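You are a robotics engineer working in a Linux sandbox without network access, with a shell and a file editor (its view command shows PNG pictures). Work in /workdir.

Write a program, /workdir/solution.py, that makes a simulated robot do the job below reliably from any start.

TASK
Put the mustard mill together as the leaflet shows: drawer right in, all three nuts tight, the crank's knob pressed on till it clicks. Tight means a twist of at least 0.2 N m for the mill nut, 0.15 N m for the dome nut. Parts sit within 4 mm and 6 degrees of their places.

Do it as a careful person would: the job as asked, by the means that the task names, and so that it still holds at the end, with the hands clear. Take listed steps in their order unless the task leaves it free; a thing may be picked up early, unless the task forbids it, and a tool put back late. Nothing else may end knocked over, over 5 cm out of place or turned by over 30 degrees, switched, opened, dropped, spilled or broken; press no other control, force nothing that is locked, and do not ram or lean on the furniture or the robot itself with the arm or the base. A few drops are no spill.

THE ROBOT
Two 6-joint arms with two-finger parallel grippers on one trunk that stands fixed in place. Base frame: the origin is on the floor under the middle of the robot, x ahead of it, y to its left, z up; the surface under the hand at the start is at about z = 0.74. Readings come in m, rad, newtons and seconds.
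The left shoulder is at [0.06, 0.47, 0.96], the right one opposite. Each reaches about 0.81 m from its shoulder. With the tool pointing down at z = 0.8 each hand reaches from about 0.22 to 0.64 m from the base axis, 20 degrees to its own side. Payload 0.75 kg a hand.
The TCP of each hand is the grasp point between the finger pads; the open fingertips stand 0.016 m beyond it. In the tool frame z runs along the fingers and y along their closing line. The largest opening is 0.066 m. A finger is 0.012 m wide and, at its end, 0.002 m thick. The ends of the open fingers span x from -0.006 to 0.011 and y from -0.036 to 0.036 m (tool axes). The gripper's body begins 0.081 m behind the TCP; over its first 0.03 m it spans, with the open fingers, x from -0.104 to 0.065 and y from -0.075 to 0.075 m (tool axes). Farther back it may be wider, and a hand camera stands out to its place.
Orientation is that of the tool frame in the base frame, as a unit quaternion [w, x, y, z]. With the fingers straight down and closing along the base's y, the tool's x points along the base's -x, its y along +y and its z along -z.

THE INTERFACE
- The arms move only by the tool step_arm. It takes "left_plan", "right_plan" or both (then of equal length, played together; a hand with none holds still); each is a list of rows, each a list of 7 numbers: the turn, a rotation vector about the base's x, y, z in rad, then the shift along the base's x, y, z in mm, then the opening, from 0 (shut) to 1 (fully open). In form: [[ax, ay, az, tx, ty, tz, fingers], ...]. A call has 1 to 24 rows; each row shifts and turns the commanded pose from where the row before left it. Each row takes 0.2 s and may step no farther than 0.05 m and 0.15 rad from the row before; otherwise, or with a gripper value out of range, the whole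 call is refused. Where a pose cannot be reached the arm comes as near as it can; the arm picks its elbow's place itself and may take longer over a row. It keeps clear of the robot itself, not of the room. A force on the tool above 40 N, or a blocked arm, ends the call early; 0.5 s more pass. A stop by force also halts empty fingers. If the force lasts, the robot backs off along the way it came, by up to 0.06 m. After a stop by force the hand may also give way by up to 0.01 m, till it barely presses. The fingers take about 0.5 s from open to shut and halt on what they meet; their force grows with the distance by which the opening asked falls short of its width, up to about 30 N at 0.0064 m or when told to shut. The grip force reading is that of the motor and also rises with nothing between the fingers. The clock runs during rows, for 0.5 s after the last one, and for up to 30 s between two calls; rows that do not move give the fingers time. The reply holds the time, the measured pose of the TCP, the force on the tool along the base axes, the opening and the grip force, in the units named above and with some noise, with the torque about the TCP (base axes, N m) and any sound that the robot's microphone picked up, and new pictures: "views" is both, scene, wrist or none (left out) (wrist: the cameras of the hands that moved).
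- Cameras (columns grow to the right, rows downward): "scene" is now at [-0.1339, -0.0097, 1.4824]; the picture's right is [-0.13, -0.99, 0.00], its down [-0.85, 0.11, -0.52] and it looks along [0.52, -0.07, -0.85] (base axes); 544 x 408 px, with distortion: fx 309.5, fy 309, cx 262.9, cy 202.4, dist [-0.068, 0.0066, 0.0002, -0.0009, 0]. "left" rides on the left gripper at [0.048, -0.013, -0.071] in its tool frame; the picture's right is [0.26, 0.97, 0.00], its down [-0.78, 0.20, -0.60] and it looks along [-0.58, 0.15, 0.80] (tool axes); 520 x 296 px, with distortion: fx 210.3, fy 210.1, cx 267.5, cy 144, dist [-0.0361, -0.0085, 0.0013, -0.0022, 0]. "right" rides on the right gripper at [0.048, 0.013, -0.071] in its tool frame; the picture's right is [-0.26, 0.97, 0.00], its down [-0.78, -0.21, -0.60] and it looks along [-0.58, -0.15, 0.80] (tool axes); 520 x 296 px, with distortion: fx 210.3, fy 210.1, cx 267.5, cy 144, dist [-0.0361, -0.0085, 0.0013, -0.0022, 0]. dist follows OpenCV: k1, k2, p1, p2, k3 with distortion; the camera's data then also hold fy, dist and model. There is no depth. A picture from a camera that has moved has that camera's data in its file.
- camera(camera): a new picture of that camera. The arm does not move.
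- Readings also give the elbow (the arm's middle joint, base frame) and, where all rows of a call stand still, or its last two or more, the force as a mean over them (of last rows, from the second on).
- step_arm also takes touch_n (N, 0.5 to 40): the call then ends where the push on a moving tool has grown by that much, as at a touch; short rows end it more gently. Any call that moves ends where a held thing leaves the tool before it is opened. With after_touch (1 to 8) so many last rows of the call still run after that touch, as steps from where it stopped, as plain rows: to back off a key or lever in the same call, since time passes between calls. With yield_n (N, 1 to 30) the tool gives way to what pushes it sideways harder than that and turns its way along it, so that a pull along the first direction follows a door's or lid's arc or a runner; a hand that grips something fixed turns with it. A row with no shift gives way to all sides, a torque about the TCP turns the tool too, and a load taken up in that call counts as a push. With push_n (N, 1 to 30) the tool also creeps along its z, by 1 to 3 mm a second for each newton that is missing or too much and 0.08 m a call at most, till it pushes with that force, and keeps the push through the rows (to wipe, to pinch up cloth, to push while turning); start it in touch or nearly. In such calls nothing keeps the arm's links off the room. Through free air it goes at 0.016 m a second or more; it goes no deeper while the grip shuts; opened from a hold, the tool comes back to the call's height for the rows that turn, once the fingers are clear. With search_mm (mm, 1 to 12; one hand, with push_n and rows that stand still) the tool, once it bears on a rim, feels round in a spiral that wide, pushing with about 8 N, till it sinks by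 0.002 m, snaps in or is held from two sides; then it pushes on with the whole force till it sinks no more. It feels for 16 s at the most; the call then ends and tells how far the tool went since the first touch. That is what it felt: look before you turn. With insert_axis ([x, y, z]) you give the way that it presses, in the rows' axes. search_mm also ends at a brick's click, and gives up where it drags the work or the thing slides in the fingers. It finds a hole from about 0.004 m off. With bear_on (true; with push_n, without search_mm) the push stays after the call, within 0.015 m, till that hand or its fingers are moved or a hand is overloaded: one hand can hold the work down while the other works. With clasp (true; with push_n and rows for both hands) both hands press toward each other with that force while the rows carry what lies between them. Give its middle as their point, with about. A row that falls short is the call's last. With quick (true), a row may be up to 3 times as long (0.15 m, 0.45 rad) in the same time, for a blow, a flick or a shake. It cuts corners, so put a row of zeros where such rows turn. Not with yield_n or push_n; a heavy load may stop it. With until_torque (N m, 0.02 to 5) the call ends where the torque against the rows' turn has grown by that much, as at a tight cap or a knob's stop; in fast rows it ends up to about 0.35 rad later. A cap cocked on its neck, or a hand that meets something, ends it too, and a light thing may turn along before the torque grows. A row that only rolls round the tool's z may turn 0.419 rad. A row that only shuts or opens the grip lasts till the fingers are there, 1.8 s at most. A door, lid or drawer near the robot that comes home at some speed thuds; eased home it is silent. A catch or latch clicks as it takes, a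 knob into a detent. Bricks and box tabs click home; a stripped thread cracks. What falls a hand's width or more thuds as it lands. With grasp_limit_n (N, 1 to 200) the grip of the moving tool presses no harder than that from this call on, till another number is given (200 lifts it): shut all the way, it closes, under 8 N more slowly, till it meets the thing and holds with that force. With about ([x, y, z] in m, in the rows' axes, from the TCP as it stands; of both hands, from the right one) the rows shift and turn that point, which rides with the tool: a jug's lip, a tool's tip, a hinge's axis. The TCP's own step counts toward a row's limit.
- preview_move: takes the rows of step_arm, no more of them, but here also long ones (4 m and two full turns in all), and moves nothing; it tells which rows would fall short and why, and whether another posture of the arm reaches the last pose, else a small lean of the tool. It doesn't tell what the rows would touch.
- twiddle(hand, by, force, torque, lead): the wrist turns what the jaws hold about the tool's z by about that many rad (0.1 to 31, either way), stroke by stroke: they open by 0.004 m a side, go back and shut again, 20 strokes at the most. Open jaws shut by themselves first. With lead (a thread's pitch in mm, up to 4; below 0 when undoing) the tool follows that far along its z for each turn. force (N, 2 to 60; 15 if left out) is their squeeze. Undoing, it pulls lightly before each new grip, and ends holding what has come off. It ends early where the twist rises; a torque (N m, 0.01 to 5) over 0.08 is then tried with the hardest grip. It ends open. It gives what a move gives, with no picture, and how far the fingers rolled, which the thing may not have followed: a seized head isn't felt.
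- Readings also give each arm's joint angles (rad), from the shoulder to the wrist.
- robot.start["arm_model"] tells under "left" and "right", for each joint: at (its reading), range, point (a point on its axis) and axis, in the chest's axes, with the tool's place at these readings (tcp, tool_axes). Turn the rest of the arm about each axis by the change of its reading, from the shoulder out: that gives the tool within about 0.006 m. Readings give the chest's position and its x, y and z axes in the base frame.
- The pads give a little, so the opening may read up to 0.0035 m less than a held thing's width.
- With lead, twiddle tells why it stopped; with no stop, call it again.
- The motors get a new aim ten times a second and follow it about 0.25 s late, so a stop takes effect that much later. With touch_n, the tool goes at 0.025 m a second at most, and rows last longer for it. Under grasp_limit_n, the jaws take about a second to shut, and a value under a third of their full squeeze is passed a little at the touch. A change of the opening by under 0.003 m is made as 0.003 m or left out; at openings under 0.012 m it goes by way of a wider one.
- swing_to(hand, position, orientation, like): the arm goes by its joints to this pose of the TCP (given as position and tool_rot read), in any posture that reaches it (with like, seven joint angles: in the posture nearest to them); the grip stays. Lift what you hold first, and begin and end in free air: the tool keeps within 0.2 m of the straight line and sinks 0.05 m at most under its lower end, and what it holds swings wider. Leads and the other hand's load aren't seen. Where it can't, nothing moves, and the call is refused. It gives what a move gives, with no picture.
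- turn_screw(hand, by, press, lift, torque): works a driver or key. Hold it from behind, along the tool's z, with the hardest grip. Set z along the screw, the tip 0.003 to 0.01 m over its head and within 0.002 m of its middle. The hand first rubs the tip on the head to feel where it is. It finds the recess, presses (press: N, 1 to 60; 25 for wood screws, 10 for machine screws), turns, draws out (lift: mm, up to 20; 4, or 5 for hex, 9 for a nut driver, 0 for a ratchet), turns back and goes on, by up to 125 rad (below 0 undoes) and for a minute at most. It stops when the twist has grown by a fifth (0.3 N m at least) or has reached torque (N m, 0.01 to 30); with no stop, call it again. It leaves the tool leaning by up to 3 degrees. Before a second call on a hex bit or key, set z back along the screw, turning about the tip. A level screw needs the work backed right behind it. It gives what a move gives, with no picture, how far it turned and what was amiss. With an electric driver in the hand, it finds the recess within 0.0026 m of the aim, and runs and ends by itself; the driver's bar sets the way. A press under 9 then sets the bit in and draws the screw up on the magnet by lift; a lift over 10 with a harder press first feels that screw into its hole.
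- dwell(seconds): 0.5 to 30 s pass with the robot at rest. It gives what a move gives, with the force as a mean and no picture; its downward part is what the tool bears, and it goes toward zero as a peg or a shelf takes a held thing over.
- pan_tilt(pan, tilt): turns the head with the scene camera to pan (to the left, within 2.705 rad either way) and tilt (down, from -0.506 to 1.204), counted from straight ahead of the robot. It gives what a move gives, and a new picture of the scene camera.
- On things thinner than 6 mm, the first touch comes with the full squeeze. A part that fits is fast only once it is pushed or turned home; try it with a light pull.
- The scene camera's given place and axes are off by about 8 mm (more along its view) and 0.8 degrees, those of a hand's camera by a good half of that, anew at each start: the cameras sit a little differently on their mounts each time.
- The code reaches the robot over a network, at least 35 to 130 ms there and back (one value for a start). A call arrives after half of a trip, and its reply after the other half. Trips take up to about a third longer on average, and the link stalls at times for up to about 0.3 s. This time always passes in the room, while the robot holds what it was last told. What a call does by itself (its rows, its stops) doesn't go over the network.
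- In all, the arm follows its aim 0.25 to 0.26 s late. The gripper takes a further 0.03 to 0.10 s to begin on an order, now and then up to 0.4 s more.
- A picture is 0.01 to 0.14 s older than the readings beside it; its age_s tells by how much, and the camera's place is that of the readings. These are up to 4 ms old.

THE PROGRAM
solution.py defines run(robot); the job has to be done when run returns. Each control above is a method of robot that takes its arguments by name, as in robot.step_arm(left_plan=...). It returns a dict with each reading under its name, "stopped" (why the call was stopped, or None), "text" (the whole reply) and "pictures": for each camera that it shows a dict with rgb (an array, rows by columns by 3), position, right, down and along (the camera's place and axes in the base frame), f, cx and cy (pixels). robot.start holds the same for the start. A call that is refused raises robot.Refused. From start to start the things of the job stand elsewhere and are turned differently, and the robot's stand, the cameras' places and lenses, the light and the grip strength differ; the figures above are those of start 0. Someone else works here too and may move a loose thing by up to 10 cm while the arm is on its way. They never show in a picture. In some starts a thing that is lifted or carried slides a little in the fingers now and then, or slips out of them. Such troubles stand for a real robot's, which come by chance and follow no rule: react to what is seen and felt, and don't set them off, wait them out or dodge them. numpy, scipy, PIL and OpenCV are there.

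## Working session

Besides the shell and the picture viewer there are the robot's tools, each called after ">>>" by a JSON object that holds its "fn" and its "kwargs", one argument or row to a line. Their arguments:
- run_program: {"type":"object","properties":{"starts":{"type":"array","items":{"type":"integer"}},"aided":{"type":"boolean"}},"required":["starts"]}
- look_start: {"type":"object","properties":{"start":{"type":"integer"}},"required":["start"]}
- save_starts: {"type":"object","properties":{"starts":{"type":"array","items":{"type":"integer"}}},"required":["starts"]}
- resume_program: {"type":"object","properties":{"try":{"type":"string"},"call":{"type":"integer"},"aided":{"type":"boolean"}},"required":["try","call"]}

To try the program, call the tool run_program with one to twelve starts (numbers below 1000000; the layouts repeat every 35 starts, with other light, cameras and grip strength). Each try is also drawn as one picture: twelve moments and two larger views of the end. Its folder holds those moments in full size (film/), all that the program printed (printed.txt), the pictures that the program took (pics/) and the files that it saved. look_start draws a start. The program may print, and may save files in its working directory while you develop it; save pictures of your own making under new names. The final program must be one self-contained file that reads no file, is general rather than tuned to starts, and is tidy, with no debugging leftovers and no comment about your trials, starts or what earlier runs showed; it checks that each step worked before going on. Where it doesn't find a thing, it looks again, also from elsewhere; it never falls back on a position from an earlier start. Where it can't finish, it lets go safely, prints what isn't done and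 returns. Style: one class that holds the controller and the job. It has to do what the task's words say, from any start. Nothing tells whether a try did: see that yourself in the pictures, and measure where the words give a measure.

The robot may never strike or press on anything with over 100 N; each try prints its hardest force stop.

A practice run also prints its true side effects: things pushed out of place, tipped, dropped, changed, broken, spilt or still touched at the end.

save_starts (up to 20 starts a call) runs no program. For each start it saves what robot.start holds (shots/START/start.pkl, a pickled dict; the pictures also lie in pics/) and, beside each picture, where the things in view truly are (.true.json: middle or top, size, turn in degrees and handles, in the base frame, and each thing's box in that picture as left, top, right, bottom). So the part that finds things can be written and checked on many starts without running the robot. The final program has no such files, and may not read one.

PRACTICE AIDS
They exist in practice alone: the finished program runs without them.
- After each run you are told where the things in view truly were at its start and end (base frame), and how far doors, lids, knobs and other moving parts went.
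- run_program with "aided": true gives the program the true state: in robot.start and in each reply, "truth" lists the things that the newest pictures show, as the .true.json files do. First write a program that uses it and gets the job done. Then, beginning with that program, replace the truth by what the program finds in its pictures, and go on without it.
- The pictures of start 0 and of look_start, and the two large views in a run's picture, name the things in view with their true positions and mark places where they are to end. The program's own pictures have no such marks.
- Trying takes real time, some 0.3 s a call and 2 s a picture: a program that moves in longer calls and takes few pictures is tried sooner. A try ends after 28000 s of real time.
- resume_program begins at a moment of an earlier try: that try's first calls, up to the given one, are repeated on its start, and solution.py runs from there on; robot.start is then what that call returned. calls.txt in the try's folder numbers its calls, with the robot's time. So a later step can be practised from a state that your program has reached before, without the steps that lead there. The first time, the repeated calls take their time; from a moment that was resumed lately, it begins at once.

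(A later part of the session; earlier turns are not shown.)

```bash
cd /workdir && cat src/d_arm.py src/d_parts.py src/c0_hand.py
```

```text
# ---------------------------------------------------------------- the arms, each in the frame of its shoulder

HANDS, OTHER = ('left', 'right'), {'left': 'right', 'right': 'left'}
SHOULDERS = {'left': np.array([60.0, 470.0, 960.0]), 'right': np.array([60.0, -470.0, 960.0])}
SENSE = {'left': np.array([-1.0, 1, 1, -1, 1, -1]), 'right': np.ones(6)}
UPPER_ARM, FOREARM, HAND = np.array([59.6, 0.0, 300.0]), 300.0, 199.7
LINKS = (np.zeros(3), np.zeros(3), UPPER_ARM, Z * FOREARM, np.zeros(3), np.zeros(3))
JOINT_AXES = np.array([Z, Y, Y, Z, Y, Z])
LIMITS = np.array([(-3.054, 3.054), (-1.815, 1.221), (0.035, 3.106), (-3.054, 3.054), (-1.832, 2.199), (-3.054, 3.054)])
DOWN = np.diag([-1.0, 1.0, -1.0])
PARKED = np.array([0.0, -0.55, 1.95, 0.0, 1.5, 0.0])
FOREARM_SOLID = cuboid((-38, 38), (-38, 38), (-300, 25))
MASSES = ((1, (42, 0, 210), 0.8), (2, (0, 0, 150), 0.8), (4, (0, 0, 100), 0.3), (5, (-15, 0, 100), 0.6))  # joint, place, kg
LEAST_TURN = np.array([0.6, 0.8, 1.2, 2.5, 2.0, 4.0]) / 1000  # rad; a joint is not turned back for less
STIFFNESS = np.array([350.0, 400.0, 300.0, 125.0, 150.0, 11.0])  # N m per rad


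def joint_frames(joints):
    """The frames of the six joints and of the tool. Joint angles are in rad, in the right arm's sense."""
    frames = [np.eye(4)]
    for link, axis, angle in zip(LINKS, JOINT_AXES, joints):
        frames.append(frames[-1] @ pose(link, turn_of(axis * angle)))
    return frames[1:] + [frames[-1] @ pose(Z * HAND)]


def tool_at(joints):
    return joint_frames(joints)[-1]


def joint_motions(frames):
    """The motion that each joint gives per rad, as columns."""
    frames = np.array(frames[:6])
    axes = (frames[:, :3, :3] @ JOINT_AXES[:, :, None])[:, :, 0]
    return np.hstack([axes, np.cross(frames[:, :3, 3], axes)]).T


def joint_torques(frames, point, force):
    """What a force in N at a point asks of each joint, in N m."""
    return np.concatenate([np.cross(point, force), force]) @ joint_motions(frames) / 1000


def joint_play(frames, load_kg):
    """How far each joint sags from its aim under the weights, and how far friction holds it back, in rad."""
    weight = sum(joint_torques(frames, apply(frames[j], place), -9.81 * kg * Z) * (np.arange(6) <= j)
                 for j, place, kg in (*MASSES, (5, HAND * Z, load_kg)))
    sag = np.array([0, 2, -2, 0, -1, 0]) + weight * (0, 2.5, 3.3, 9, 7, 0)
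    return sag / 1000, (np.array([5.2, 2.6, 2.6, 1.5, 1.6, 5.0]) + np.abs(weight) * (0, 1.32, 1.6, 2, 2, 0)) / 1000


def joints_for(tool, near=PARKED):
    """Joint angles for a tool pose, or None beyond reach; of the wrist's two ways the nearer one."""
    wrist = tool[:3, 3] - HAND * tool[:3, 2]
    upper, crook = np.linalg.norm(UPPER_ARM), np.arctan2(UPPER_ARM[0], UPPER_ARM[2])
    cosine = (wrist @ wrist - upper ** 2 - FOREARM ** 2) / (2 * upper * FOREARM)
    if abs(cosine) > 0.9995:
        return None
    bend, waist = np.arccos(cosine), np.arctan2(wrist[1], wrist[0])
    lift = (np.arctan2(np.hypot(wrist[0], wrist[1]), wrist[2]) - crook
            - np.arctan2(FOREARM * np.sin(bend), upper + FOREARM * np.cos(bend)))
    w = (turn_of(Z * waist) @ turn_of(Y * (lift + bend + crook))).T @ tool[:3, :3]
    options = [np.array([waist, lift, bend + crook, np.arctan2(s * w[1, 2], s * w[0, 2]),
                         s * np.arccos(np.clip(w[2, 2], -1, 1)), np.arctan2(s * w[2, 1], -s * w[2, 0])]) for s in (1, -1)]
    return min(options, key=lambda q: np.abs(q - near)[3:5].sum())


def drawn_back(joints, by):
    """The posture with the tool this far back along its fingers; the same if the arm can't do that."""
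    back = joints_for(tool_at(joints) @ pose(-by * Z), joints)
    return back if by and strain(back) < np.inf and np.abs(back - joints).max() < 1 else joints


def strain(joints):
    """How awkward a posture is: infinite too near a limit, the straight elbow or the straight wrist."""
    if joints is None:
        return np.inf
    room = min((joints - LIMITS[:, 0]).min(), (LIMITS[:, 1] - joints).min())
    margins = np.array([room - 0.1, joints[2] - 0.42, abs(joints[4]) - 0.2, 1.7 - abs(joints[3]), 1.75 - abs(joints[0])])
    if margins.min() < -0.07:
        return np.inf
    return np.exp(-margins / 0.2) @ (1, 5, 1, 1, 1) - 200 * min(margins.min(), 0) + 0.1 * joints[3] ** 2 + 0.03 * joints[5] ** 2


def aimed(azimuth, lean, roll=0.0):
    """Tool axes with the fingers leaning from straight down toward the azimuth; unrolled, the camera trails."""
    return turn(Z, azimuth) @ turn(Y, -lean) @ DOWN @ turn(Z, roll)


def joint_path(stops, pace, eased=False):
    """Postures along the straight ways between the stops, so that the tool goes about pace from one to the next."""
    stops = np.array(stops)
    lengths = []
    for a, b in zip(stops, stops[1:]):
        tools = [tool_at(q) for q in np.linspace(a, b, 6)]
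        lengths.append(1e-6 + 5 * max(max(np.multiply(apart(s, t), (1, 5))) for s, t in zip(tools, tools[1:])))
    marks = np.concatenate([[0], np.cumsum(lengths)])
    steps = np.ones(int(marks[-1] / pace) + 1 + 3 * eased)
    if eased:
        steps[[0, -2, -1]] = 0.5, 0.5, 0.15
    along = np.concatenate([[0], np.cumsum(steps)]) * marks[-1] / steps.sum()
    return np.array([np.interp(along, marks, column) for column in stops.T]).T


# ---------------------------------------------------------------- the mill and its parts

# The mill's frame lies on the board under the mill's axis, with x away from the drawer's side and z up.
# A part's frame lies in the middle of its foot; the drawer's on its panel's back, with x into the mill.
BOARD, SEARCHED, TABLE_TOP = (-225, 85, -380, 380), (-260, 261, -420, 421), -8.0
SOLE, FRONT, RECESS, TOP, STUD_Y, STUD_TOP = 10.7, -50.3, 59.3, 66.7, 54.3, 146.5
CONE_Z, BRIDGE_Z, NUT_Z, CRANK_Z, DOME_Z = 51.2, 125.1, 135.0, 153.2, 163.2
SHAFT_TOP, CRANK_ARM, PIN_TOP, KNOB_TOP, LEAD_IN, PITCH = 174.2, 78.5, 26.3, 34.0, 4.0, 1.25


def mill_body():
    label = moved(outline(rectangle(52.5, 64.1, -35.3, 35.3), 0), pose((FRONT - 0.3, 0, 0), turn(Y, -90)))
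    parts = [box(-117.6, 61.8, -77.3, 77.3, 2.6, SOLE, IRON, spacing=4), box(-117.6, 61.8, -77.3, 77.3, 0, 3, IRON, 0), label,
             box(FRONT, 52.5, -69.8, 69.8, 50.1, TOP, WALNUT, spacing=3, bores=[(0, 0, 28.8)]),
             box(-35, 35, -35, 35, 50.1, RECESS, WALNUT, 0), circle(28.8, TOP), circle(28.8, RECESS, weight=0.5)]
    for side in (1, -1):
        wall = np.array([(-50, 67.5), (-50, 31.9), (-45, 29.7), (50.1, 29.7), (50.1, 67.5)]) * (1, side)
        stud = [(4, TOP, 0.5), (4, STUD_TOP - 1.1, 0), (2.9, STUD_TOP, 0.7), (0, STUD_TOP, 0)]
        parts += [prism(wall, SOLE, 50.1, WALNUT, 0.5, spacing=3), lathe(stud, STEEL, at=(0, side * STUD_Y))]
    return join(*parts)


def board():
    """The work board on the table, with the rests and pegs that the parts come on."""
    rests = [box(x0, x1, y - 4, y + 4, 0, 7, WHITE, 0.01, spacing=4)
             for x0, x1, y in ((-70, -30, 260), (-70, -30, 320), (-160, -122, 262), (-160, -122, 311))]
    pegs = [lathe([(r, 0, 0), (r, h, 0), (0, h, 0)], WHITE, at, 0.01)
            for r, h, at in ((21, 8, (-60, -150)), (4, 16, (30, -235)), (4, 16, (30, -295)))]
    return join(*rests, *pegs)


def drawer():
    w, length, h = 27.5, 85, 32
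    walls = [box(*span, BEECH, 0) for span in ((0, length, -w, 3.5 - w, 0, h), (0, length, w - 3.5, w, 0, h), (0, 4.4, -w, w, 0, h),
                                               (length - 3.5, length, -w, w, 0, h), (0, length, -w, w, 0, 4))]
    rims = [outline(rectangle(0, length, -w, w), z) for z in (0, h)] + [outline(rectangle(4.4, length - 3.5, 3.5 - w, w - 3.5), h)]
    knob = lathe([(4.5, 0, 0.5), (4.5, 9, 0), (8.1, 10, 1), (8.1, 20.5, 0), (6.1, 22.5, 1), (0, 22.5, 0)], BRASS)
    return join(*walls, *rims, *(line((length, y, 0), (length, y, h)) for y in (-w, w)),
                box(-8.3, 0, -35, 35, 0, 35.6, BEECH), moved(knob, pose((-8.3, 0, 19), turn(Y, -90))))


def cone():
    burr = [(0, 0, 0), (3, 0, 0), (3, 6, 0), (17.5, 6, 1), (18, 6.7, 0), (9.7, 31, 1), (0, 31, 0)]
    shaft = [(7, 31, 1), (7, 102, 1), (5.5, 102, 0), (5.5, 110, 0), (4.1, 112, 0.5), (2.6, 112, 0), (2.6, 122, 0), (1.6, 123, 1), (0, 123, 0)]
    return join(lathe(burr, GREY), lathe(shaft, STEEL))


def bridge():
    holes = [(0, 0, 8.4), (0, STUD_Y, 5), (0, -STUD_Y, 5)]
    return join(box(-12.8, 12.8, -68.2, 68.2, 0, 9.9, IRON, bores=holes), *(circle(r, z, (x, y)) for x, y, r in holes for z in (0, 9.9)))


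def crank():
    end = (CRANK_ARM, 0)
    hole = outline([6.1 * level(a)[:2] for a in range(30, 360, 60)], 10, spacing=1.5)
    return join(lathe([(5.3, 0, 0), (13.1, 0, 1), (13.1, 10, 1), (5.3, 10, 0), (5.3, 0, 0)], RED), hole,
                lathe([(0, 0, 0), (10.8, 0, 1), (10.8, 10, 1), (0, 10, 0)], RED, end),
                lathe([(3.9, 10, 0.5), (3.9, PIN_TOP - 1, 0), (2.9, PIN_TOP, 1), (0, PIN_TOP, 0)], STEEL, end),
                box(11, CRANK_ARM - 7, -6.7, 6.7, 0, 10, RED, 0),
                *(line((13, y, z), (CRANK_ARM - 9, y, z)) for y in (-6.7, 6.7) for z in (0, 10)))


# tool: the tool's pose in the part's frame; width: the part's between the pads; cost: how poor a hold it is
Hold = namedtuple('Hold', 'tool width cost')
# twins: the motions that take the part into itself; rests: how it may lie on a flat top, turned any way
Kind = namedtuple('Kind', 'kg shape skin middle holds twins rests')
SPINS = [pose(rotation=turn(Z, a)) for a in range(0, 360, 15)]
SAME = [np.eye(4)]


def holds(point, width, leans, azimuths=(0,), rolls=(0,), tilt=np.eye(3), cost=0.0):
    return [Hold(pose(point, tilt @ aimed(azimuth, lean, roll)) @ pose(-PAD), width, cost + roll / 600 + abs(lean - 25) / 200)
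            for lean in leans for azimuth in azimuths for roll in rolls]


def kind(kg, shape, part_holds, twins, tilts=(0,)):
    points = skin(shape)
    middle = (points.min(0) + points.max(0)) / 2
    rests = [pose(rotation=turn(Y, tilt)) @ pose(-middle) for tilt in tilts]
    return Kind(kg, shape, points, middle, part_holds, twins, [pose(-apply(rest, points)[:, 2].min() * Z) @ rest for rest in rests])


UPRIGHT_LEANS, LYING_LEANS = (0, 15, 25, 35, 45), (50, 60, 70, 80, 90)
KINDS = {
    'drawer': kind(0.06, drawer(), holds((-24.5, 0, 19), 16.2, (0, 20, 30, 40)) + holds((25, 0, 24), 55, (0,), (0, 180), cost=3), SAME),
    'ring': kind(0.18, lathe([(19.5, 0, 1), (26.4, 0, 1), (27.2, 1, 0), (27.2, 23.2, 1), (25.8, 25.5, 0.5), (23, 25.5, 1), (19.5, 4, 1),
                        (19.5, 0, 0)], GREY), holds((0, 0, 20), 54.4, (0, 25, 35, 40, 45, 50)), SPINS),
    'cone': kind(0.2, cone(), holds((0, 0, 70), 14, UPRIGHT_LEANS) + holds((0, 0, 88), 14, UPRIGHT_LEANS, cost=0.5)
                 + holds((0, 0, 62), 14, LYING_LEANS, rolls=(0, 180), cost=3), SPINS, (0, 96.6)),
    'hopper': kind(0.12, lathe([(27.8, 0, 0), (30.5, 0, 1), (30.5, 23.5, 0), (41.5, 49, 0), (40.9, 50.3, 0), (39.3, 50.3, 0.5),
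                          (23, 19, 0.3), (23, 18, 0), (27.8, 18, 0), (27.8, 0, 0)], BRASS),
                   holds((-36.4, 0, 41), 3, (0, 15, 30), (90, -90), tilt=turn(Y, -25.5)), SPINS),
    'pillar': kind(0.04, lathe([(4.4, 0, 1), (8.8, 0, 1), (8.8, 57.6, 1), (4.4, 57.6, 1), (4.4, 0, 0)], BLACK),
                   holds((0, 0, 50), 18, UPRIGHT_LEANS) + holds((-3.5, 0, 48), 18, LYING_LEANS, rolls=(0, 180), cost=1),
                   SPINS + [s @ pose(Z * 57.6, turn(X, 180)) for s in SPINS], (0, 90, 45)),
    'bridge': kind(0.2, bridge(), holds((0, 0, 11), 26, (0, 20, 30, 40, 45, 50), (90,)) + holds((0, -14, 11), 26, (40, 50), (90,), cost=3),
                   [np.eye(4), pose(rotation=turn(Z, 180))]),
    'mill nut': kind(0.04, lathe([(4, 0, 0.5), (9, 0, 0.5), (9, 3.8, 0), (12.6, 3.8, 0), (13.2, 4.5, 0), (13.2, 13.3, 0), (12.6, 14, 1),
                            (4, 14, 1), (4, 0, 0)], BRASS), holds((0, 0, 12.5), 26, UPRIGHT_LEANS), SPINS),
    'crank': kind(0.1, crank(), [hold for x in (26, 40, 54) for hold in holds(
        (x, 0, 11.3), 13.4, (*UPRIGHT_LEANS, 52), (0, 180), cost=(x - 26) / 14)], SAME),
    'dome nut': kind(0.06, lathe([(4, 0, 0), (13, 0, 1), (13, 12.8, 0), (11.6, 16, 0), (9.1, 17.9, 0), (0, 19, 0)], STEEL),
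                     holds((0, 0, 12.5), 26, UPRIGHT_LEANS), SPINS),
    'knob': kind(0.02, lathe([(0, 16, 0), (4, 16, 0), (5, 0, 1), (11.4, 0, 1), (12.6, 1.9, 0), (12.6, 29.3, 0), (11.4, 31.8, 0),
                        (8.5, 33.7, 0), (0, 34, 0)], WALNUT),
                 holds((0, 0, 21), 25.4, UPRIGHT_LEANS) + holds((0, 0, 19), 25.4, LYING_LEANS, rolls=(0, 180)), SPINS, (0, 90)),
}

# A part goes to one of its seats against the way. From the distance clear on it is free of the mill; at the gates it can catch,
# and is then turned by up to the twist either way. The seats are on the thing named last.
Step = namedtuple('Step', 'seats way clear gates twist on', defaults=(Z, 0, (), 0, 'mill'))


def over_studs(z):
    return [pose((0, side * STUD_Y, z)) for side in (1, -1)]


STEPS = {
    'drawer': Step([pose((FRONT, 0, SOLE + 1.5))], -X, 85, (85,)),
    'ring': Step([pose(RECESS * Z)], Z, TOP - RECESS, (TOP - RECESS,)),
    'cone': Step([pose(CONE_Z * Z)], Z, 34, (6,)),
    'hopper': Step([pose(TOP * Z)], Z, SHAFT_TOP - TOP, (17.5,)),
    'pillar': Step(over_studs(TOP + 0.4), Z, STUD_TOP - TOP, (STUD_TOP - TOP,)),
    'bridge': Step([pose(BRIDGE_Z * Z)], Z, SHAFT_TOP - BRIDGE_Z, (CRANK_Z - BRIDGE_Z, STUD_TOP - BRIDGE_Z), 1),
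    'mill nut': Step(over_studs(STUD_TOP - LEAD_IN), Z, LEAD_IN, (LEAD_IN,)),
    'crank': Step([pose(CRANK_Z * Z, turn(Z, a)) for a in range(110, 151, 10)], Z, SHAFT_TOP - CRANK_Z, (9,), 32),
    'dome nut': Step([pose((SHAFT_TOP - LEAD_IN) * Z)], Z, LEAD_IN, (LEAD_IN,)),
    'knob': Step([pose((CRANK_ARM, 0, 10))], Z, PIN_TOP - 10, (PIN_TOP - 10,), on='crank'),
}
# The parts, the most striking first, and for each nut the height and the twist in N m at which it is tight.
PARTS = ('drawer', 'hopper', 'crank', 'bridge', 'ring', 'knob', 'mill nut 1', 'mill nut 2', 'cone', 'pillar 1', 'pillar 2', 'dome nut')
THREADS = {'mill nut': (NUT_Z, 0.2), 'dome nut': (DOME_Z + 1, 0.22)}
CRANK_SHOWN, CRANK_HELD = 270, 116  # its azimuth in the leaflet, and while the left hand keeps it from turning with its nut
TRUNK = join(box(-400, 184, -700, 700, 0, 836, IRON, 0), line((184, -700, 836), (184, 700, 836), spacing=10),  # in the base frame
             *(box(x - 64, x + 64, y - 64, y + 64, 836, 1060, IRON, spacing=16) for x, y, _ in SHOULDERS.values()))
CONE_STAND = pose((-60, -150, 2))
MILL, FIXTURES = mill_body(), board()
BOARD_TOP = np.array([(*corner, 0.0) for corner in rectangle(*BOARD)])
SHEET = np.array([(-87, -210, TABLE_TOP), (-87, 210, TABLE_TOP), (47, 210, 257), (47, -210, 257)])  # the leaflet's, on its stand
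LEAFLET = join(block([*SHEET - 5 * X, *SHEET[:2] + 190 * X], STEEL), *(line(SHEET[i - 1], SHEET[i], spacing=8) for i in range(4)))
GROUND = join(box(*BOARD, -20, 0, WHITE, 0), box(-280, 400, -700, 700, -400, TABLE_TOP, TABLE, 0))
MILL_SKIN, FIXTURES_SKIN = skin(MILL), skin(FIXTURES)


# ---------------------------------------------------------------- the gripper, in the tool's frame

PAD, WIDEST = np.array([4.5, 0.0, 8.0]), 66.0
FINGER_BEND = ((9.5, 14.2, 0.1, 1.5), (-0.3, 14.2, 0.1, 1.5), (20.1, -38.7, 5.3, 24.9), (-30.4, -68.7, 8.5, 24.9),
               (20.0, -80.0, 9.5, 24.9))
KNUCKLE = ((19, -39, 5.3, 25.5), (27.2, -46, 5.3, 25.5), (29.5, -52, 5.3, 25.5), (28, -57, 5.3, 25.5), (20, -64, 5.3, 25.5))


def finger_corners(outline_, width, side, grow=0.0):
    """The outline's points are (x, z, inner y, outer y), with y counted from the pad."""
    return np.array([(x + grow * np.sign(x - PAD[0]), side * (width / 2 + y), z + grow * (z > 0))
                     for x, z, inner, outer in outline_ for y in (inner - grow, outer + grow)])


def fingers(width, colour=FINGER, grow=0.0):
    """Both fingers at this opening, with the edges that the hand's camera sees."""
    parts = []
    for side in (1, -1):
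        wedge = finger_corners(FINGER_BEND, width, side, grow)
        parts += [block(wedge, colour), block(finger_corners(KNUCKLE, width, side), FINGER),
                  line(wedge[0], wedge[2], spacing=1.1), line(wedge[1], wedge[5]), line(wedge[2], wedge[6], spacing=3)]
    return join(*parts)


def solid(corners):
    """A convex obstacle, with its corners as points."""
    corners = np.asarray(corners, float)
    return join(block(corners, FINGER), edges(corners, 0 * corners, 0))


def cuboid(*spans):
    return solid(list(itertools.product(*spans)))


@functools.cache
def gripper(width):
    """All of the hand that could touch something, with a margin round its body."""
    tips = [finger_corners(FINGER_BEND, width, side) for side in (1, -1)]
    return join(*(solid(tip + np.outer(tip[:, 2] > 0, 1.5 * Z)) for tip in tips),
                *(solid(finger_corners(KNUCKLE, width, side)) for side in (1, -1)),
                cuboid((-30, 30), (-80, 80), (-115, -77)), cuboid((25, 68), (-38, 38), (-110, -58)),
                cuboid((-109, -25), (-32, 32), (-125, -77)), cuboid((-42, 42), (-42, 42), (-235, -110)))


@functools.cache
def hand_skin(width):
    """Points all over the hand."""
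    body = gripper(width)
    grid = np.stack(np.meshgrid(*(np.arange(a, b, 7.0) for a, b in zip(body.points.min(0), body.points.max(0)))), -1).reshape(-1, 3)
    depth = np.min([(planes[:, :3] @ grid.T + planes[:, 3:]).max(0) for planes, _, _ in body.blocks], 0)
    return np.concatenate([body.points, grid[np.abs(depth) < 3.5]])
```

```bash
cd /workdir && cat src/e_belief.py src/b_fit.py src/i_find.py
```

```text
# ---------------------------------------------------------------- the controller and the job

SLACK = doubt_of(np.eye(4), 0.25, 0.7)
GRIPPED, SLIPPED = doubt_of(pose(PAD), (0.6, 0.8, 0.8), (0.7, 0.25, 0.7)), doubt_of(pose(PAD), (1.5, 7, 2), (4, 0.5, 4))
SHOVED, BOARD_RIM = doubt_of(np.eye(4), (0.01, 0.01, 3), (7, 7, 0.01)), outline(rectangle(*BOARD), 0, spacing=8)
CRANK_PLAY, CRANK_SWING = doubt_of(pose(5 * Z), (1, 3, 4), 0.05), doubt_of(np.eye(4), (0.2, 0.3, 4), 0.05)
CRANK_DROOP = turned_about(7 * X, turn(Y, 9))
TURNING = ('mill nut', 'crank', 'dome nut', 'knob')
STANDOFF, HOVER, OPEN_TO_TAKE, OPEN_TO_LEAVE = 50, 16, 18, 8
# The hold of this number lies on the part as taken at the pick, and as listed on the twin that goes to the seat.
Carry = namedtuple('Carry', 'cost name hand number taken seat step')


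def sort_of(name):
    return name.rstrip(' 12')


def kind_of(name):
    return KINDS[sort_of(name)]


def cheapest(carries):
    return min(filter(None, carries), key=lambda carry: carry.cost, default=None)


def raised(m, by):
    return pose(by * Z) @ m


def backed(tool, by):
    return tool @ pose(-by * Z)


class MillAssembler:
    """Keeps one belief about arms, cameras and parts in the mill's frame, and does the job by it."""

    def __init__(self, robot):
        self.robot, self.readings = robot, dict(robot.start)
        self.parents, self.poses, self.slots, self.doubt = {}, {}, {}, np.zeros((0, 0))
        self.parts, self.fitted, self.done, self.arms, self.leaflet = set(), [], [], {}, NOTHING
        self.view, self.unsure, self.tried, self.sounds, self.chance = None, None, Counter(), [], np.random.default_rng(0)
        self.believe('mill', None, np.eye(4), 0)
        self.believe('board', None, np.eye(4), 0.02 * SHOVED)
        self.believe('base', 'board', np.eye(4), 0)
        for hand in HANDS:
            joints = self.read_joints(hand)
            self.arms[hand] = SimpleNamespace(joints=joints, offsets=np.zeros(6), aim=tool_at(joints), opening=WIDEST,
                                              sides=np.zeros(6), trim=np.zeros(6), load=None, grip=None, way_back=None)
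            mount = inverse(pose(SHOULDERS[hand]) @ tool_at(joints)) @ picture_of(robot.start['pictures'][hand]).given
            self.believe(hand + ' shoulder', 'base', pose(SHOULDERS[hand]), doubt_of(np.eye(4), 0.3, 3))
            self.believe(hand + ' joints', hand + ' shoulder', tool_at(joints), np.diag(np.radians([1, 0.7, 0.9, 2.5, 1.5, 2.5]) ** 2))
            self.believe(hand, hand + ' joints', np.eye(4), SLACK)
            self.believe(hand + ' camera', hand, mount, doubt_of(np.eye(4), (0.3, 0.5, 0.5), (3, 3, 7)))

    # ------------------------------------------------------------ the belief: a tree of poses with one covariance

    def believe(self, name, parent, m, doubt):
        """Sets a pose in its parent's frame anew, with a doubt that is unrelated to the others."""
        if name not in self.slots:
            self.slots[name] = slice(len(self.doubt), len(self.doubt) + 6)
            self.doubt = np.pad(self.doubt, (0, 6))
        slot = self.slots[name]
        self.doubt[slot] = self.doubt[:, slot] = 0
        self.doubt[slot, slot] = doubt
        self.parents[name], self.poses[name] = parent, m

    def loosen(self, name, doubt):
        self.doubt[self.slots[name], self.slots[name]] += doubt

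    def where(self, name):
        return np.eye(4) if name is None else self.where(self.parents[name]) @ self.poses[name]

    def slopes(self, name):
        """How a pose in the mill's frame moves with each entry of the belief."""
        if name is None:
            return np.zeros((6, len(self.doubt)))
        slopes = self.slopes(self.parents[name])
        if name.endswith(' joints'):
            arm = self.arms[name.split()[0]]
            own = adjoint(self.where(self.parents[name])) @ joint_motions(joint_frames(arm.joints + arm.offsets))
        else:
            own = adjoint(self.where(name))
        slopes[:, self.slots[name]] += own
        return slopes

    def correct(self, change):
        for name, slot in self.slots.items():
            if name.endswith(' joints'):
                arm = self.arms[name.split()[0]]
                arm.offsets += change[slot]
                self.poses[name] = tool_at(arm.joints + arm.offsets)
            else:
                self.poses[name] = self.poses[name] @ pose_of(change[slot])

    def read_joints(self, hand):
        w, x, y, z = self.readings[hand + '_tool_rot']
        tool = pose(np.array(self.readings[hand + '_position']) * 1000 - SHOULDERS[hand], Rotation.from_quat([x, y, z, w]).as_matrix())
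        angles = np.delete(self.readings[hand + '_joint angles'], 2) * SENSE[hand]
        joints = joints_for(tool, angles)
        return angles if joints is None else joints

    def width(self, hand):
        return self.readings[hand + '_gripper_width'] * 1000

    def call(self, control, **arguments):
        """Calls a control and takes in its readings. What no calibration explains fades as a hand moves on."""
        reply = getattr(self.robot, control)(**arguments)
        self.readings.update(reply)
        self.sounds.append(str(reply.get('heard')))
        for hand, arm in self.arms.items():
            arm.joints = self.read_joints(hand)
            tool, slot = tool_at(arm.joints + arm.offsets), self.slots[hand]
            kept = np.exp(-np.dot(apart(tool, self.poses[hand + ' joints']), (1, 3)) / 200)
            self.poses[hand + ' joints'], self.poses[hand] = tool, pose_of(kept * motion_of(self.poses[hand]))
            self.doubt[slot] *= kept
            self.doubt[:, slot] *= kept
            self.loosen(hand, (1 - kept ** 2) * SLACK)
        return reply

    # ------------------------------------------------------------ looking

    def snap(self, camera):
        return picture_of(self.call('camera', camera=camera)['pictures'][camera])

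    def members(self, name, but):
        """The parts that are looked for as one with a thing: with the mill, those that sit still on it."""
        return [part for part in self.fitted if name == 'mill' and sort_of(part) not in TURNING and part not in but]

    def shape_of(self, name, but=()):
        if name == 'mill':
            return join(MILL, *(moved(kind_of(part).shape, self.where(part)) for part in self.members(name, but)))
        return BOARD_RIM if name == 'board' else fingers(self.width(name), BLACK) if name in HANDS else kind_of(name).shape

    def furniture(self, but=()):
        """The solids of the table, of all that is on it, and of the robot's trunk."""
        shapes = [moved(bare(kind_of(name).shape), self.where(name)) for name in sorted(self.parts - set(but))]
        shapes += [moved(bare(join(moved(GROUND, pose(-3 * Z)), FIXTURES, self.leaflet)), self.where('board'))]
        return join(*shapes, moved(bare(TRUNK), self.where('base')), *[bare(MILL)] * ('mill' not in but))

    def hands_in_view(self, camera, but=()):
        shapes = {hand: fingers(self.width(hand), grow=0.7) if hand == camera else gripper(round(self.width(hand))) for hand in HANDS}
        return join(*(moved(bare(shape), self.where(hand)) for hand, shape in shapes.items() if hand not in but))

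    def scenery(self, camera, but):
        """The solids that may hide or back a thing, in the camera's frame."""
        return [moved(join(self.furniture(but), self.hands_in_view(camera, but)), inverse(self.where(camera + ' camera')))]

    def measure(self, camera, picture, name, but=()):
        """Fits a thing's shape to the picture; gives the fit and the change that it asks of the belief."""
        to_camera = inverse(self.where(camera + ' camera'))
        expected = to_camera @ self.where(name)
        slopes = adjoint(to_camera) @ (self.slopes(name) - self.slopes(camera + ' camera'))
        middle = kind_of(name).middle if name in self.parts else TOP * Z * (name == 'mill')
        doubt = slopes @ self.doubt @ slopes.T + doubt_of(expected @ pose(middle), 0.12, 0.2)
        found = fit(picture, self.shape_of(name, but), expected, doubt, self.scenery(camera, [name, *self.members(name, but)]))
        gain = np.linalg.solve(doubt, slopes @ self.doubt).T
        return found, gain @ motion_of(found.view @ inverse(expected)), gain @ (doubt - found.doubt) @ gain.T

    def observe(self, camera, picture, name, but=()):
        """Corrects the belief by where the picture shows the thing; tells whether it does show it.

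        Where a held part or the mill is found better by taking it to have slipped, it has.
        """
        best = self.measure(camera, picture, name, but)
        held = self.parents[name] in HANDS
        if held or name == 'mill' and best[0].match < 0.65 and best[0].count >= 40:
            carry, kept = adjoint(inverse(self.poses[name])), self.doubt.copy()
            self.loosen(*((name, carry @ SLIPPED @ carry.T) if held else ('board', SHOVED)))
            slipped = self.measure(camera, picture, name, but)
            if slipped[0].match > max(best[0].match + 0.1, 0.45 if held else 0.6):
                best = slipped
            else:
                self.doubt = kept
        found, change, learned = best
        if found.match < 0.45 or found.count < 12:
            return False
        self.correct(change)
        self.doubt -= (learned + learned.T) / 2
        return True

    def look(self, hand, *names):
        """Takes a picture and measures what the hand holds, the mill and the things named; gives those that were seen."""
        picture = self.snap(hand)
        if 'crank' in names and 'crank' in self.fitted:
            self.loosen('crank', CRANK_SWING if 'dome nut' in self.done else CRANK_PLAY)
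        seen = {name for name in (self.arms[hand].load or hand, 'mill', 'board', *names) if self.observe(hand, picture, name, names)}
        over = inverse(self.where('board'))
        self.view = View(picture, over @ self.where(hand + ' camera'), moved(self.hands_in_view(hand), over))
        return seen


# ---------------------------------------------------------------- fitting shapes to pictures

WHITE, TABLE, WALNUT, BEECH, IRON, BLACK, GREY, BRASS, RED, STEEL, FINGER = range(11)
COLOURS = np.array([(195, 193, 186), (112, 68, 46), (135, 84, 48), (160, 122, 75), (50, 50, 51), (36, 36, 38),
                    (68, 68, 68), (148, 108, 22), (135, 38, 34), (130, 130, 130), (26, 25, 23)], float)
TONES = np.log(COLOURS + 40)

# view: the shape's pose in the camera's frame; doubt: its covariance; match: the share of edges that were found
Fit = namedtuple('Fit', 'view doubt match count')
Samples = namedtuple('Samples', 'points pixels normals weights contrast')


def visible_edges(picture, shape, around):
    """The edges of a shape that nothing hides, with the change of colour to expect across each."""
    points, tangents, weights = edges_seen_from(shape, np.zeros(3))
    pixels = project(picture.lens, points)
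    keep = in_frame(picture, pixels, 4) & (points[:, 2] > 15)
    points, tangents, weights, pixels = points[keep], tangents[keep], weights[keep], pixels[keep]
    step = project(picture.lens, points + 0.05 * tangents) - pixels
    length = np.linalg.norm(step, axis=1) * SPACING / 0.05
    normals = unit(step[:, ::-1] * (1, -1))
    world = join(shape, *around)
    rays = rays_of(picture.lens, np.concatenate([pixels - 0.7 * normals, pixels + 0.7 * normals]))
    depth, colour = (a.reshape(2, -1) for a in cast(world, np.zeros(3), rays))
    keep = (depth.max(0) > points[:, 2] * 0.988 - 0.5) & (colour != FINGER).all(0)
    keep &= (depth.min(0) < points[:, 2] * 1.04 + 4)
    plain = (colour[0] == colour[1]) | (colour < 0).any(0) | (colour == STEEL).any(0)
    contrast = np.where(plain[:, None], 0.0, TONES[colour[1]] - TONES[colour[0]])
    weights = weights * np.clip(length / 3, 0.05, 1.3)
    return Samples(points[keep], pixels[keep], normals[keep], weights[keep], contrast[keep])


def edge_strength(change, contrast):
    """How well changes of tone per pixel (samples x ... x 3) answer the contrast expected, from 0 to 1."""
    shape = (len(contrast),) + (1,) * (change.ndim - 2)
    size = np.linalg.norm(contrast, axis=1).reshape(shape)
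    along = (change * unit(contrast).reshape(shape + (3,))).sum(-1)
    full = np.sqrt((change * change).sum(-1))
    strength = np.where(size > 0.45, np.maximum(along, 0.2 * full), full)
    return strength, strength / (strength + 0.05 + 0.05 * size)


def edge_candidates(picture, samples, reach):
    """For each sample the offsets along its normal of the four strongest edges, and their worth."""
    offsets = np.arange(-reach - 1, reach + 1.01, 0.5)
    tangents = samples.normals[:, ::-1] * (1, -1)
    grid = samples.pixels[:, None] + offsets[:, None] * samples.normals[:, None]
    tones = sum(sample(picture.tone, grid + k * tangents[:, None]) for k in (-1.2, 0, 1.2)) / 3
    strength, worth = edge_strength(tones[:, 2:] - tones[:, :-2], samples.contrast)
    before, middle, after = strength[:, :-2], strength[:, 1:-1], strength[:, 2:]
    worth = np.where((middle > before) & (middle >= after) & (middle > 0.02), worth[:, 1:-1], 0)
    places = offsets[2:-2] + 0.25 * (before - after) / np.minimum(before - 2 * middle + after, -1e-6)
    best = np.argsort(-worth, 1)[:, :4]
    return np.take_along_axis(places, best, 1), np.take_along_axis(worth, best, 1)


def pixel_motion(lens, points):
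    """How the points' pixels move with a small motion of the shape: points x 2 x 6."""
    moves = [np.cross(axis, points) for axis in np.eye(3)] + [np.tile(axis, (len(points), 1)) for axis in np.eye(3)]
    pixels = project(lens, points)
    return np.stack([(project(lens, points + 1e-4 * m) - pixels) / 1e-4 for m in moves], -1)


def likely_motions(picture, samples, doubt, count):
    """Tries a lattice of motions within the doubt, and gives those that put most edges on edges."""
    pick = np.searchsorted(np.cumsum(samples.weights), np.linspace(0, samples.weights.sum(), 92)[1:-1])
    points, normals = samples.points[pick], samples.normals[pick]
    variances, axes = np.linalg.eigh(doubt)
    root = axes * np.sqrt(np.maximum(variances, 0))
    slopes = (pixel_motion(picture.lens, points) * normals[:, :, None]).sum(1) @ root
    variances, axes = np.linalg.eigh(slopes.T @ slopes / len(pick))
    spreads, step = np.sqrt(np.maximum(variances, 1e-9)), 1.2
    while np.prod(2 * (3 * spreads // step) + 1) > 7000:
        step *= 1.1
    lattice = np.stack(np.meshgrid(*[np.arange(-n, n + 1) for n in 3 * spreads // step]), -1).reshape(-1, 6) * step
    lattice = lattice[((lattice / spreads) ** 2).sum(1) < 11]
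    motions = lattice / spreads @ (root @ axes).T
    pixels = project(picture.lens, points + np.cross(motions[:, None, :3], points) + motions[:, None, 3:])
    tone, gap = cv2.GaussianBlur(picture.tone, (0, 0), 0.35 * step), 0.3 + 0.6 * step
    change = 0.4 * (sample(tone, pixels + gap * normals) - sample(tone, pixels - gap * normals))
    score = edge_strength(change.transpose(1, 0, 2), samples.contrast[pick])[1].mean(0)
    score -= 0.006 * ((lattice / spreads) ** 2).sum(1)
    chosen, least = [], score.max() - 0.1
    while len(chosen) < count and score.max() > least:
        chosen.append(score.argmax())
        score[np.linalg.norm(lattice - lattice[chosen[-1]], axis=1) < 1.5 + step] = -1
    return motions[chosen]


def settle(picture, shape, expected, doubt, view, around, rounds=((6, 2.4), (4, 1.4), (3, 0.8), (2, 0.6))):
    """Draws the shape's edges onto those in the picture, weighing that against where it was expected."""
    prior = np.linalg.inv(doubt)
    for reach, scatter in rounds:
        samples = visible_edges(picture, moved(shape, view), around)
        if len(samples.points) < 8:
            return Fit(expected, doubt, 0.0, 0)
        places, worth = edge_candidates(picture, samples, reach)
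        slopes = (pixel_motion(picture.lens, samples.points) * samples.normals[:, :, None]).sum(1)
        so_far, motion = motion_of(view @ inverse(expected)), np.zeros(6)
        for _ in range(4):
            misses = places - (slopes @ motion)[:, None]
            belief = worth ** 2 * np.exp(-0.5 * (misses / scatter) ** 2)
            belief /= belief.sum(1, keepdims=True) + 0.04
            trust = samples.weights * belief.sum(1) / (1.5 * scatter) ** 2
            wanted = (belief * places).sum(1) / np.maximum(belief.sum(1), 1e-9)
            knowledge = slopes.T @ (slopes * trust[:, None]) + prior
            motion = np.linalg.solve(knowledge, slopes.T @ (trust * wanted) - prior @ so_far)
        view = pose_of(motion) @ view
    found = (np.minimum(2 * worth, 1) * np.exp(-0.5 * (misses / 0.8) ** 2)).max(1)
    return Fit(view, np.linalg.inv(knowledge), np.average(found, weights=samples.weights), samples.weights.sum())


def surprise(view, expected, doubt):
    """The squared distance of a view from the one expected, in standard deviations."""
    motion = motion_of(view @ inverse(expected))
    return motion @ np.linalg.solve(doubt, motion)


def fit(picture, shape, expected, doubt, around=(), tries=3):
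    """Finds a shape near the view expected; around are shapes, in the camera's frame, that hide or back it."""
    samples = visible_edges(picture, moved(shape, expected), around)
    if len(samples.points) < 8:
        return Fit(expected, doubt, 0.0, 0)
    fits = [settle(picture, shape, expected, doubt, pose_of(motion) @ expected, around)
            for motion in likely_motions(picture, samples, doubt, tries)]
    return max(fits, key=lambda f: f.match * min(1, 1.5 * f.count / samples.weights.sum()) ** 0.5
               - 0.003 * surprise(f.view, expected, doubt))

    # ------------------------------------------------------------ finding the mill and the parts

    def find_mill(self):
        """Finds the board and the leaflet with the head's camera, then the mill on the board with each hand's."""
        for hand in HANDS:
            self.take_command(hand)
            self.travel(hand)
        for pan, tilt in ((-0.1, 0.85), (-0.4, 0.95), (0.3, 0.95), (0.0, 0.65)):
            picture = picture_of(self.call('pan_tilt', pan=pan, tilt=tilt)['pictures']['scene'])
            board_, contrast = white_sheet(picture, inverse(picture.given), BOARD_TOP,
                                           lattice(range(300, 720, 7), range(-380, 380, 7), [748]), range(-15, 16, 3))
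            if contrast > 0.25:
                break
        else:
            raise RuntimeError('the work board is not to be seen')
        self.believe('base', 'board', inverse(board_), adjoint(board_) @ doubt_of(np.eye(4), (0.3, 0.3, 2), (12, 12, 4)) @ adjoint(board_).T)
        self.believe('scene camera', 'base', picture.given, doubt_of(np.eye(4), 0.6, (5, 5, 8)))
        for name in ('board', 'mill'):
            self.observe('scene', picture, name)
        view = inverse(self.where('scene camera'))
        self.leaflet = moved(LEAFLET, white_sheet(picture, view, SHEET, lattice(range(170, 320, 5), range(-200, 200, 5), [0]), range(-20, 21, 2))[0])
        for hand in HANDS:
            sightings = (seen for seen in self.survey([hand], MILL_SKIN[::40] * (1.2, 1.2, 1), 6, 0) if 'mill' in seen)
            if len(list(itertools.islice(sightings, 2))) < 2:
                raise RuntimeError(f"the {hand} hand's camera does not find the mill")

    def survey(self, hands, spots, most, enough):
        """Takes pictures from above, each from where it shows most of the spots not well seen so far; yields what each showed."""
        solids, options = self.obstacles()[0], []
        places = lattice(range(-280, 121, 80), range(-400, 401, 80), [190]) + self.chance.uniform(-20, 20, 3) * (1, 1, 0)
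        for hand, place, azimuth, lean in itertools.product(hands, places, range(0, 360, 30), (0, 25)):
            tool = pose(place, aimed(azimuth, lean))
            camera, cost = tool @ self.poses[hand + ' camera'], strain(self.joints_to(hand, tool))
            if cost < 2.5:
                rays = spots - camera[:3, 3]
                ahead = rays @ camera[:3, :3]
                shown = (np.abs(ahead[:, :2]) < ahead[:, 2:] * (1.15, 0.62)).all(1)
                shown &= cast(moved(fingers(WIDEST, grow=3), tool), camera[:3, 3], rays)[0] > 1
                options.append((hand, tool, shown * np.minimum(300 / np.linalg.norm(rays, axis=1), 1) ** 3 * (1 - cost / 10)))
        wanted = np.where(ground_under(spots)[:, 2] < 0, 0.5, 1)
        while options and most:
            hand, tool, worth = options.pop(np.argmax([worth @ wanted for _, _, worth in options]))
            if worth @ wanted < enough:
                return
            if self.burden(hand, [(backed(tool, -25), WIDEST)], self.obstacles()) == np.inf:
                continue
            if min(self.clearance(hand, self.joints_to(hand, tool), gripper(WIDEST), self.obstacles(hand=OTHER[hand]))) < 60:
                self.travel(OTHER[hand])
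            self.arms[hand].opening = WIDEST
            self.travel(hand, tool)
            seen = self.look(hand)
            eye = self.where(hand + ' camera')[:3, 3]
            rays = spots - eye
            wanted = wanted * (1 - 0.7 * worth * ((1 - cast(solids, eye, rays)[0]) * np.linalg.norm(rays, axis=1) < 25))
            options = [option for option in options if apart(option[1], tool)[0] > 90]
            most -= 1
            yield seen

    def lie_of(self, name):
        """A part's pose over the board."""
        return inverse(self.where('board')) @ self.where(name)

    def best_find(self, name, guesses, studies, sway=None):
        furniture, sort = moved(self.furniture([name]), inverse(self.where('board'))), sort_of(name)
        finds = [refined(sort, m, sway or (10 if sort == 'crank' or 0.1 < abs(m[2, 2]) < 0.9 else 0.5), studies, furniture) for m in guesses]
        self.note_finds(name, finds)
        return max(finds, key=lambda find: find.score, default=Find(0, None, None))

    def search(self, names, region, lasts):
        """Surveys a region and takes each part to be where it fits best, the plain cases first; gives the scores."""
        spots = lattice(np.arange(*region[:2], 35) + 10, np.arange(*region[2:], 35) + 10, [10])
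        views = [self.view for _ in self.survey(HANDS, spots, 16, 4)]
        studies, scores = [study_of(view, moved(self.furniture(), inverse(self.where('board')))) for view in views], {}
        for least, name in itertools.product((0.9, 0.5), names):
            if name not in scores and studies:
                guesses = [lasts[name]] if name in lasts else []
                find = self.best_find(name, guesses + list(itertools.islice(proposals(sort_of(name), studies, region), 7)), studies)
                if find.score > least:
                    scores[name] = find.score
                    self.parts.add(name)
                    self.believe(name, 'board', find.pose, find.doubt + doubt_of(pose(kind_of(name).middle), 1, 1))
                    for study in studies:
                        take_in(study, moved(bare(kind_of(name).shape), find.pose))
        return scores

    def inspect(self, name):
        """Looks closely at a part from two sides and settles how it lies; tells whether it is there."""
        middle, m, views = kind_of(name).middle, self.lie_of(name), []
        target, across = apply(self.where(name), middle), m[:3, 1]
        for _ in range(2):
            for hand in sorted(HANDS, key=lambda hand: np.linalg.norm(self.where(hand + ' shoulder')[:3, 3] - target)):
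                self.travel(OTHER[hand])
                if self.post(hand, target, across, 25, 50):
                    self.look(hand)
                    views.append(self.view)
                    across = (target - self.where(hand + ' camera')[:3, 3]) * (1, 1, 0)
                    break
        if not views:
            return True
        studies = [study_of(view, moved(self.furniture([name]), inverse(self.where('board')))) for view in views]
        flat = m @ turned_about(middle, turn_between(Z, m[2, :3])) if m[2, 2] > 0.8 else m
        guesses = [m, flat] + [flat @ turned_about(middle, turn(axis, 15)) for axis in (X, -X, Y, -Y)]
        finds = [self.best_find(name, guesses, studies, 6)]
        if name == 'knob' and m[2, 2] < 0.8:
            finds.append(self.best_find(name, [finds[0].pose @ turned_about(middle, turn(Y, 180))], studies, 6))
            self.note('HOLE', [(f.score, hole_shown(f.pose, views)) for f in finds])
            finds.sort(key=lambda find: -find.score - 3 * hole_shown(find.pose, views))
        find = self.best_find(name, [finds[0].pose], studies, 3)
        if find.score > 0.7:
            self.believe(name, 'board', find.pose, find.doubt + doubt_of(pose(middle), 1, 1))
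        return find.score > 0.7

    def find_parts(self):
        """Searches for the parts that are missing: round where they were last, then all over the table and from other places."""
        lasts = {name: self.lie_of(name) for name in PARTS if name in self.poses}
        for attempt in range(5):
            missing, region = [name for name in PARTS if name not in self.parts], SEARCHED
            if not missing:
                return
            if attempt < 2 and all(name in self.poses for name in missing):
                places = np.array([apply(lasts.get(name, self.lie_of(name)), kind_of(name).middle)[:2] for name in missing])
                region = np.stack([places.min(0) - 125, places.max(0) + 125], 1).ravel()
            for name, score in self.search(missing, region, lasts).items():
                plain = score > 1 and name not in ('crank', 'bridge') and abs(self.poses[name][2, 2]) > 0.99
                if not plain and not self.inspect(name):
                    self.parts.remove(name)
        if len(self.parts) < len(PARTS):
            raise RuntimeError(f"the {' and the '.join(sorted(set(PARTS) - self.parts))} cannot be found")
```

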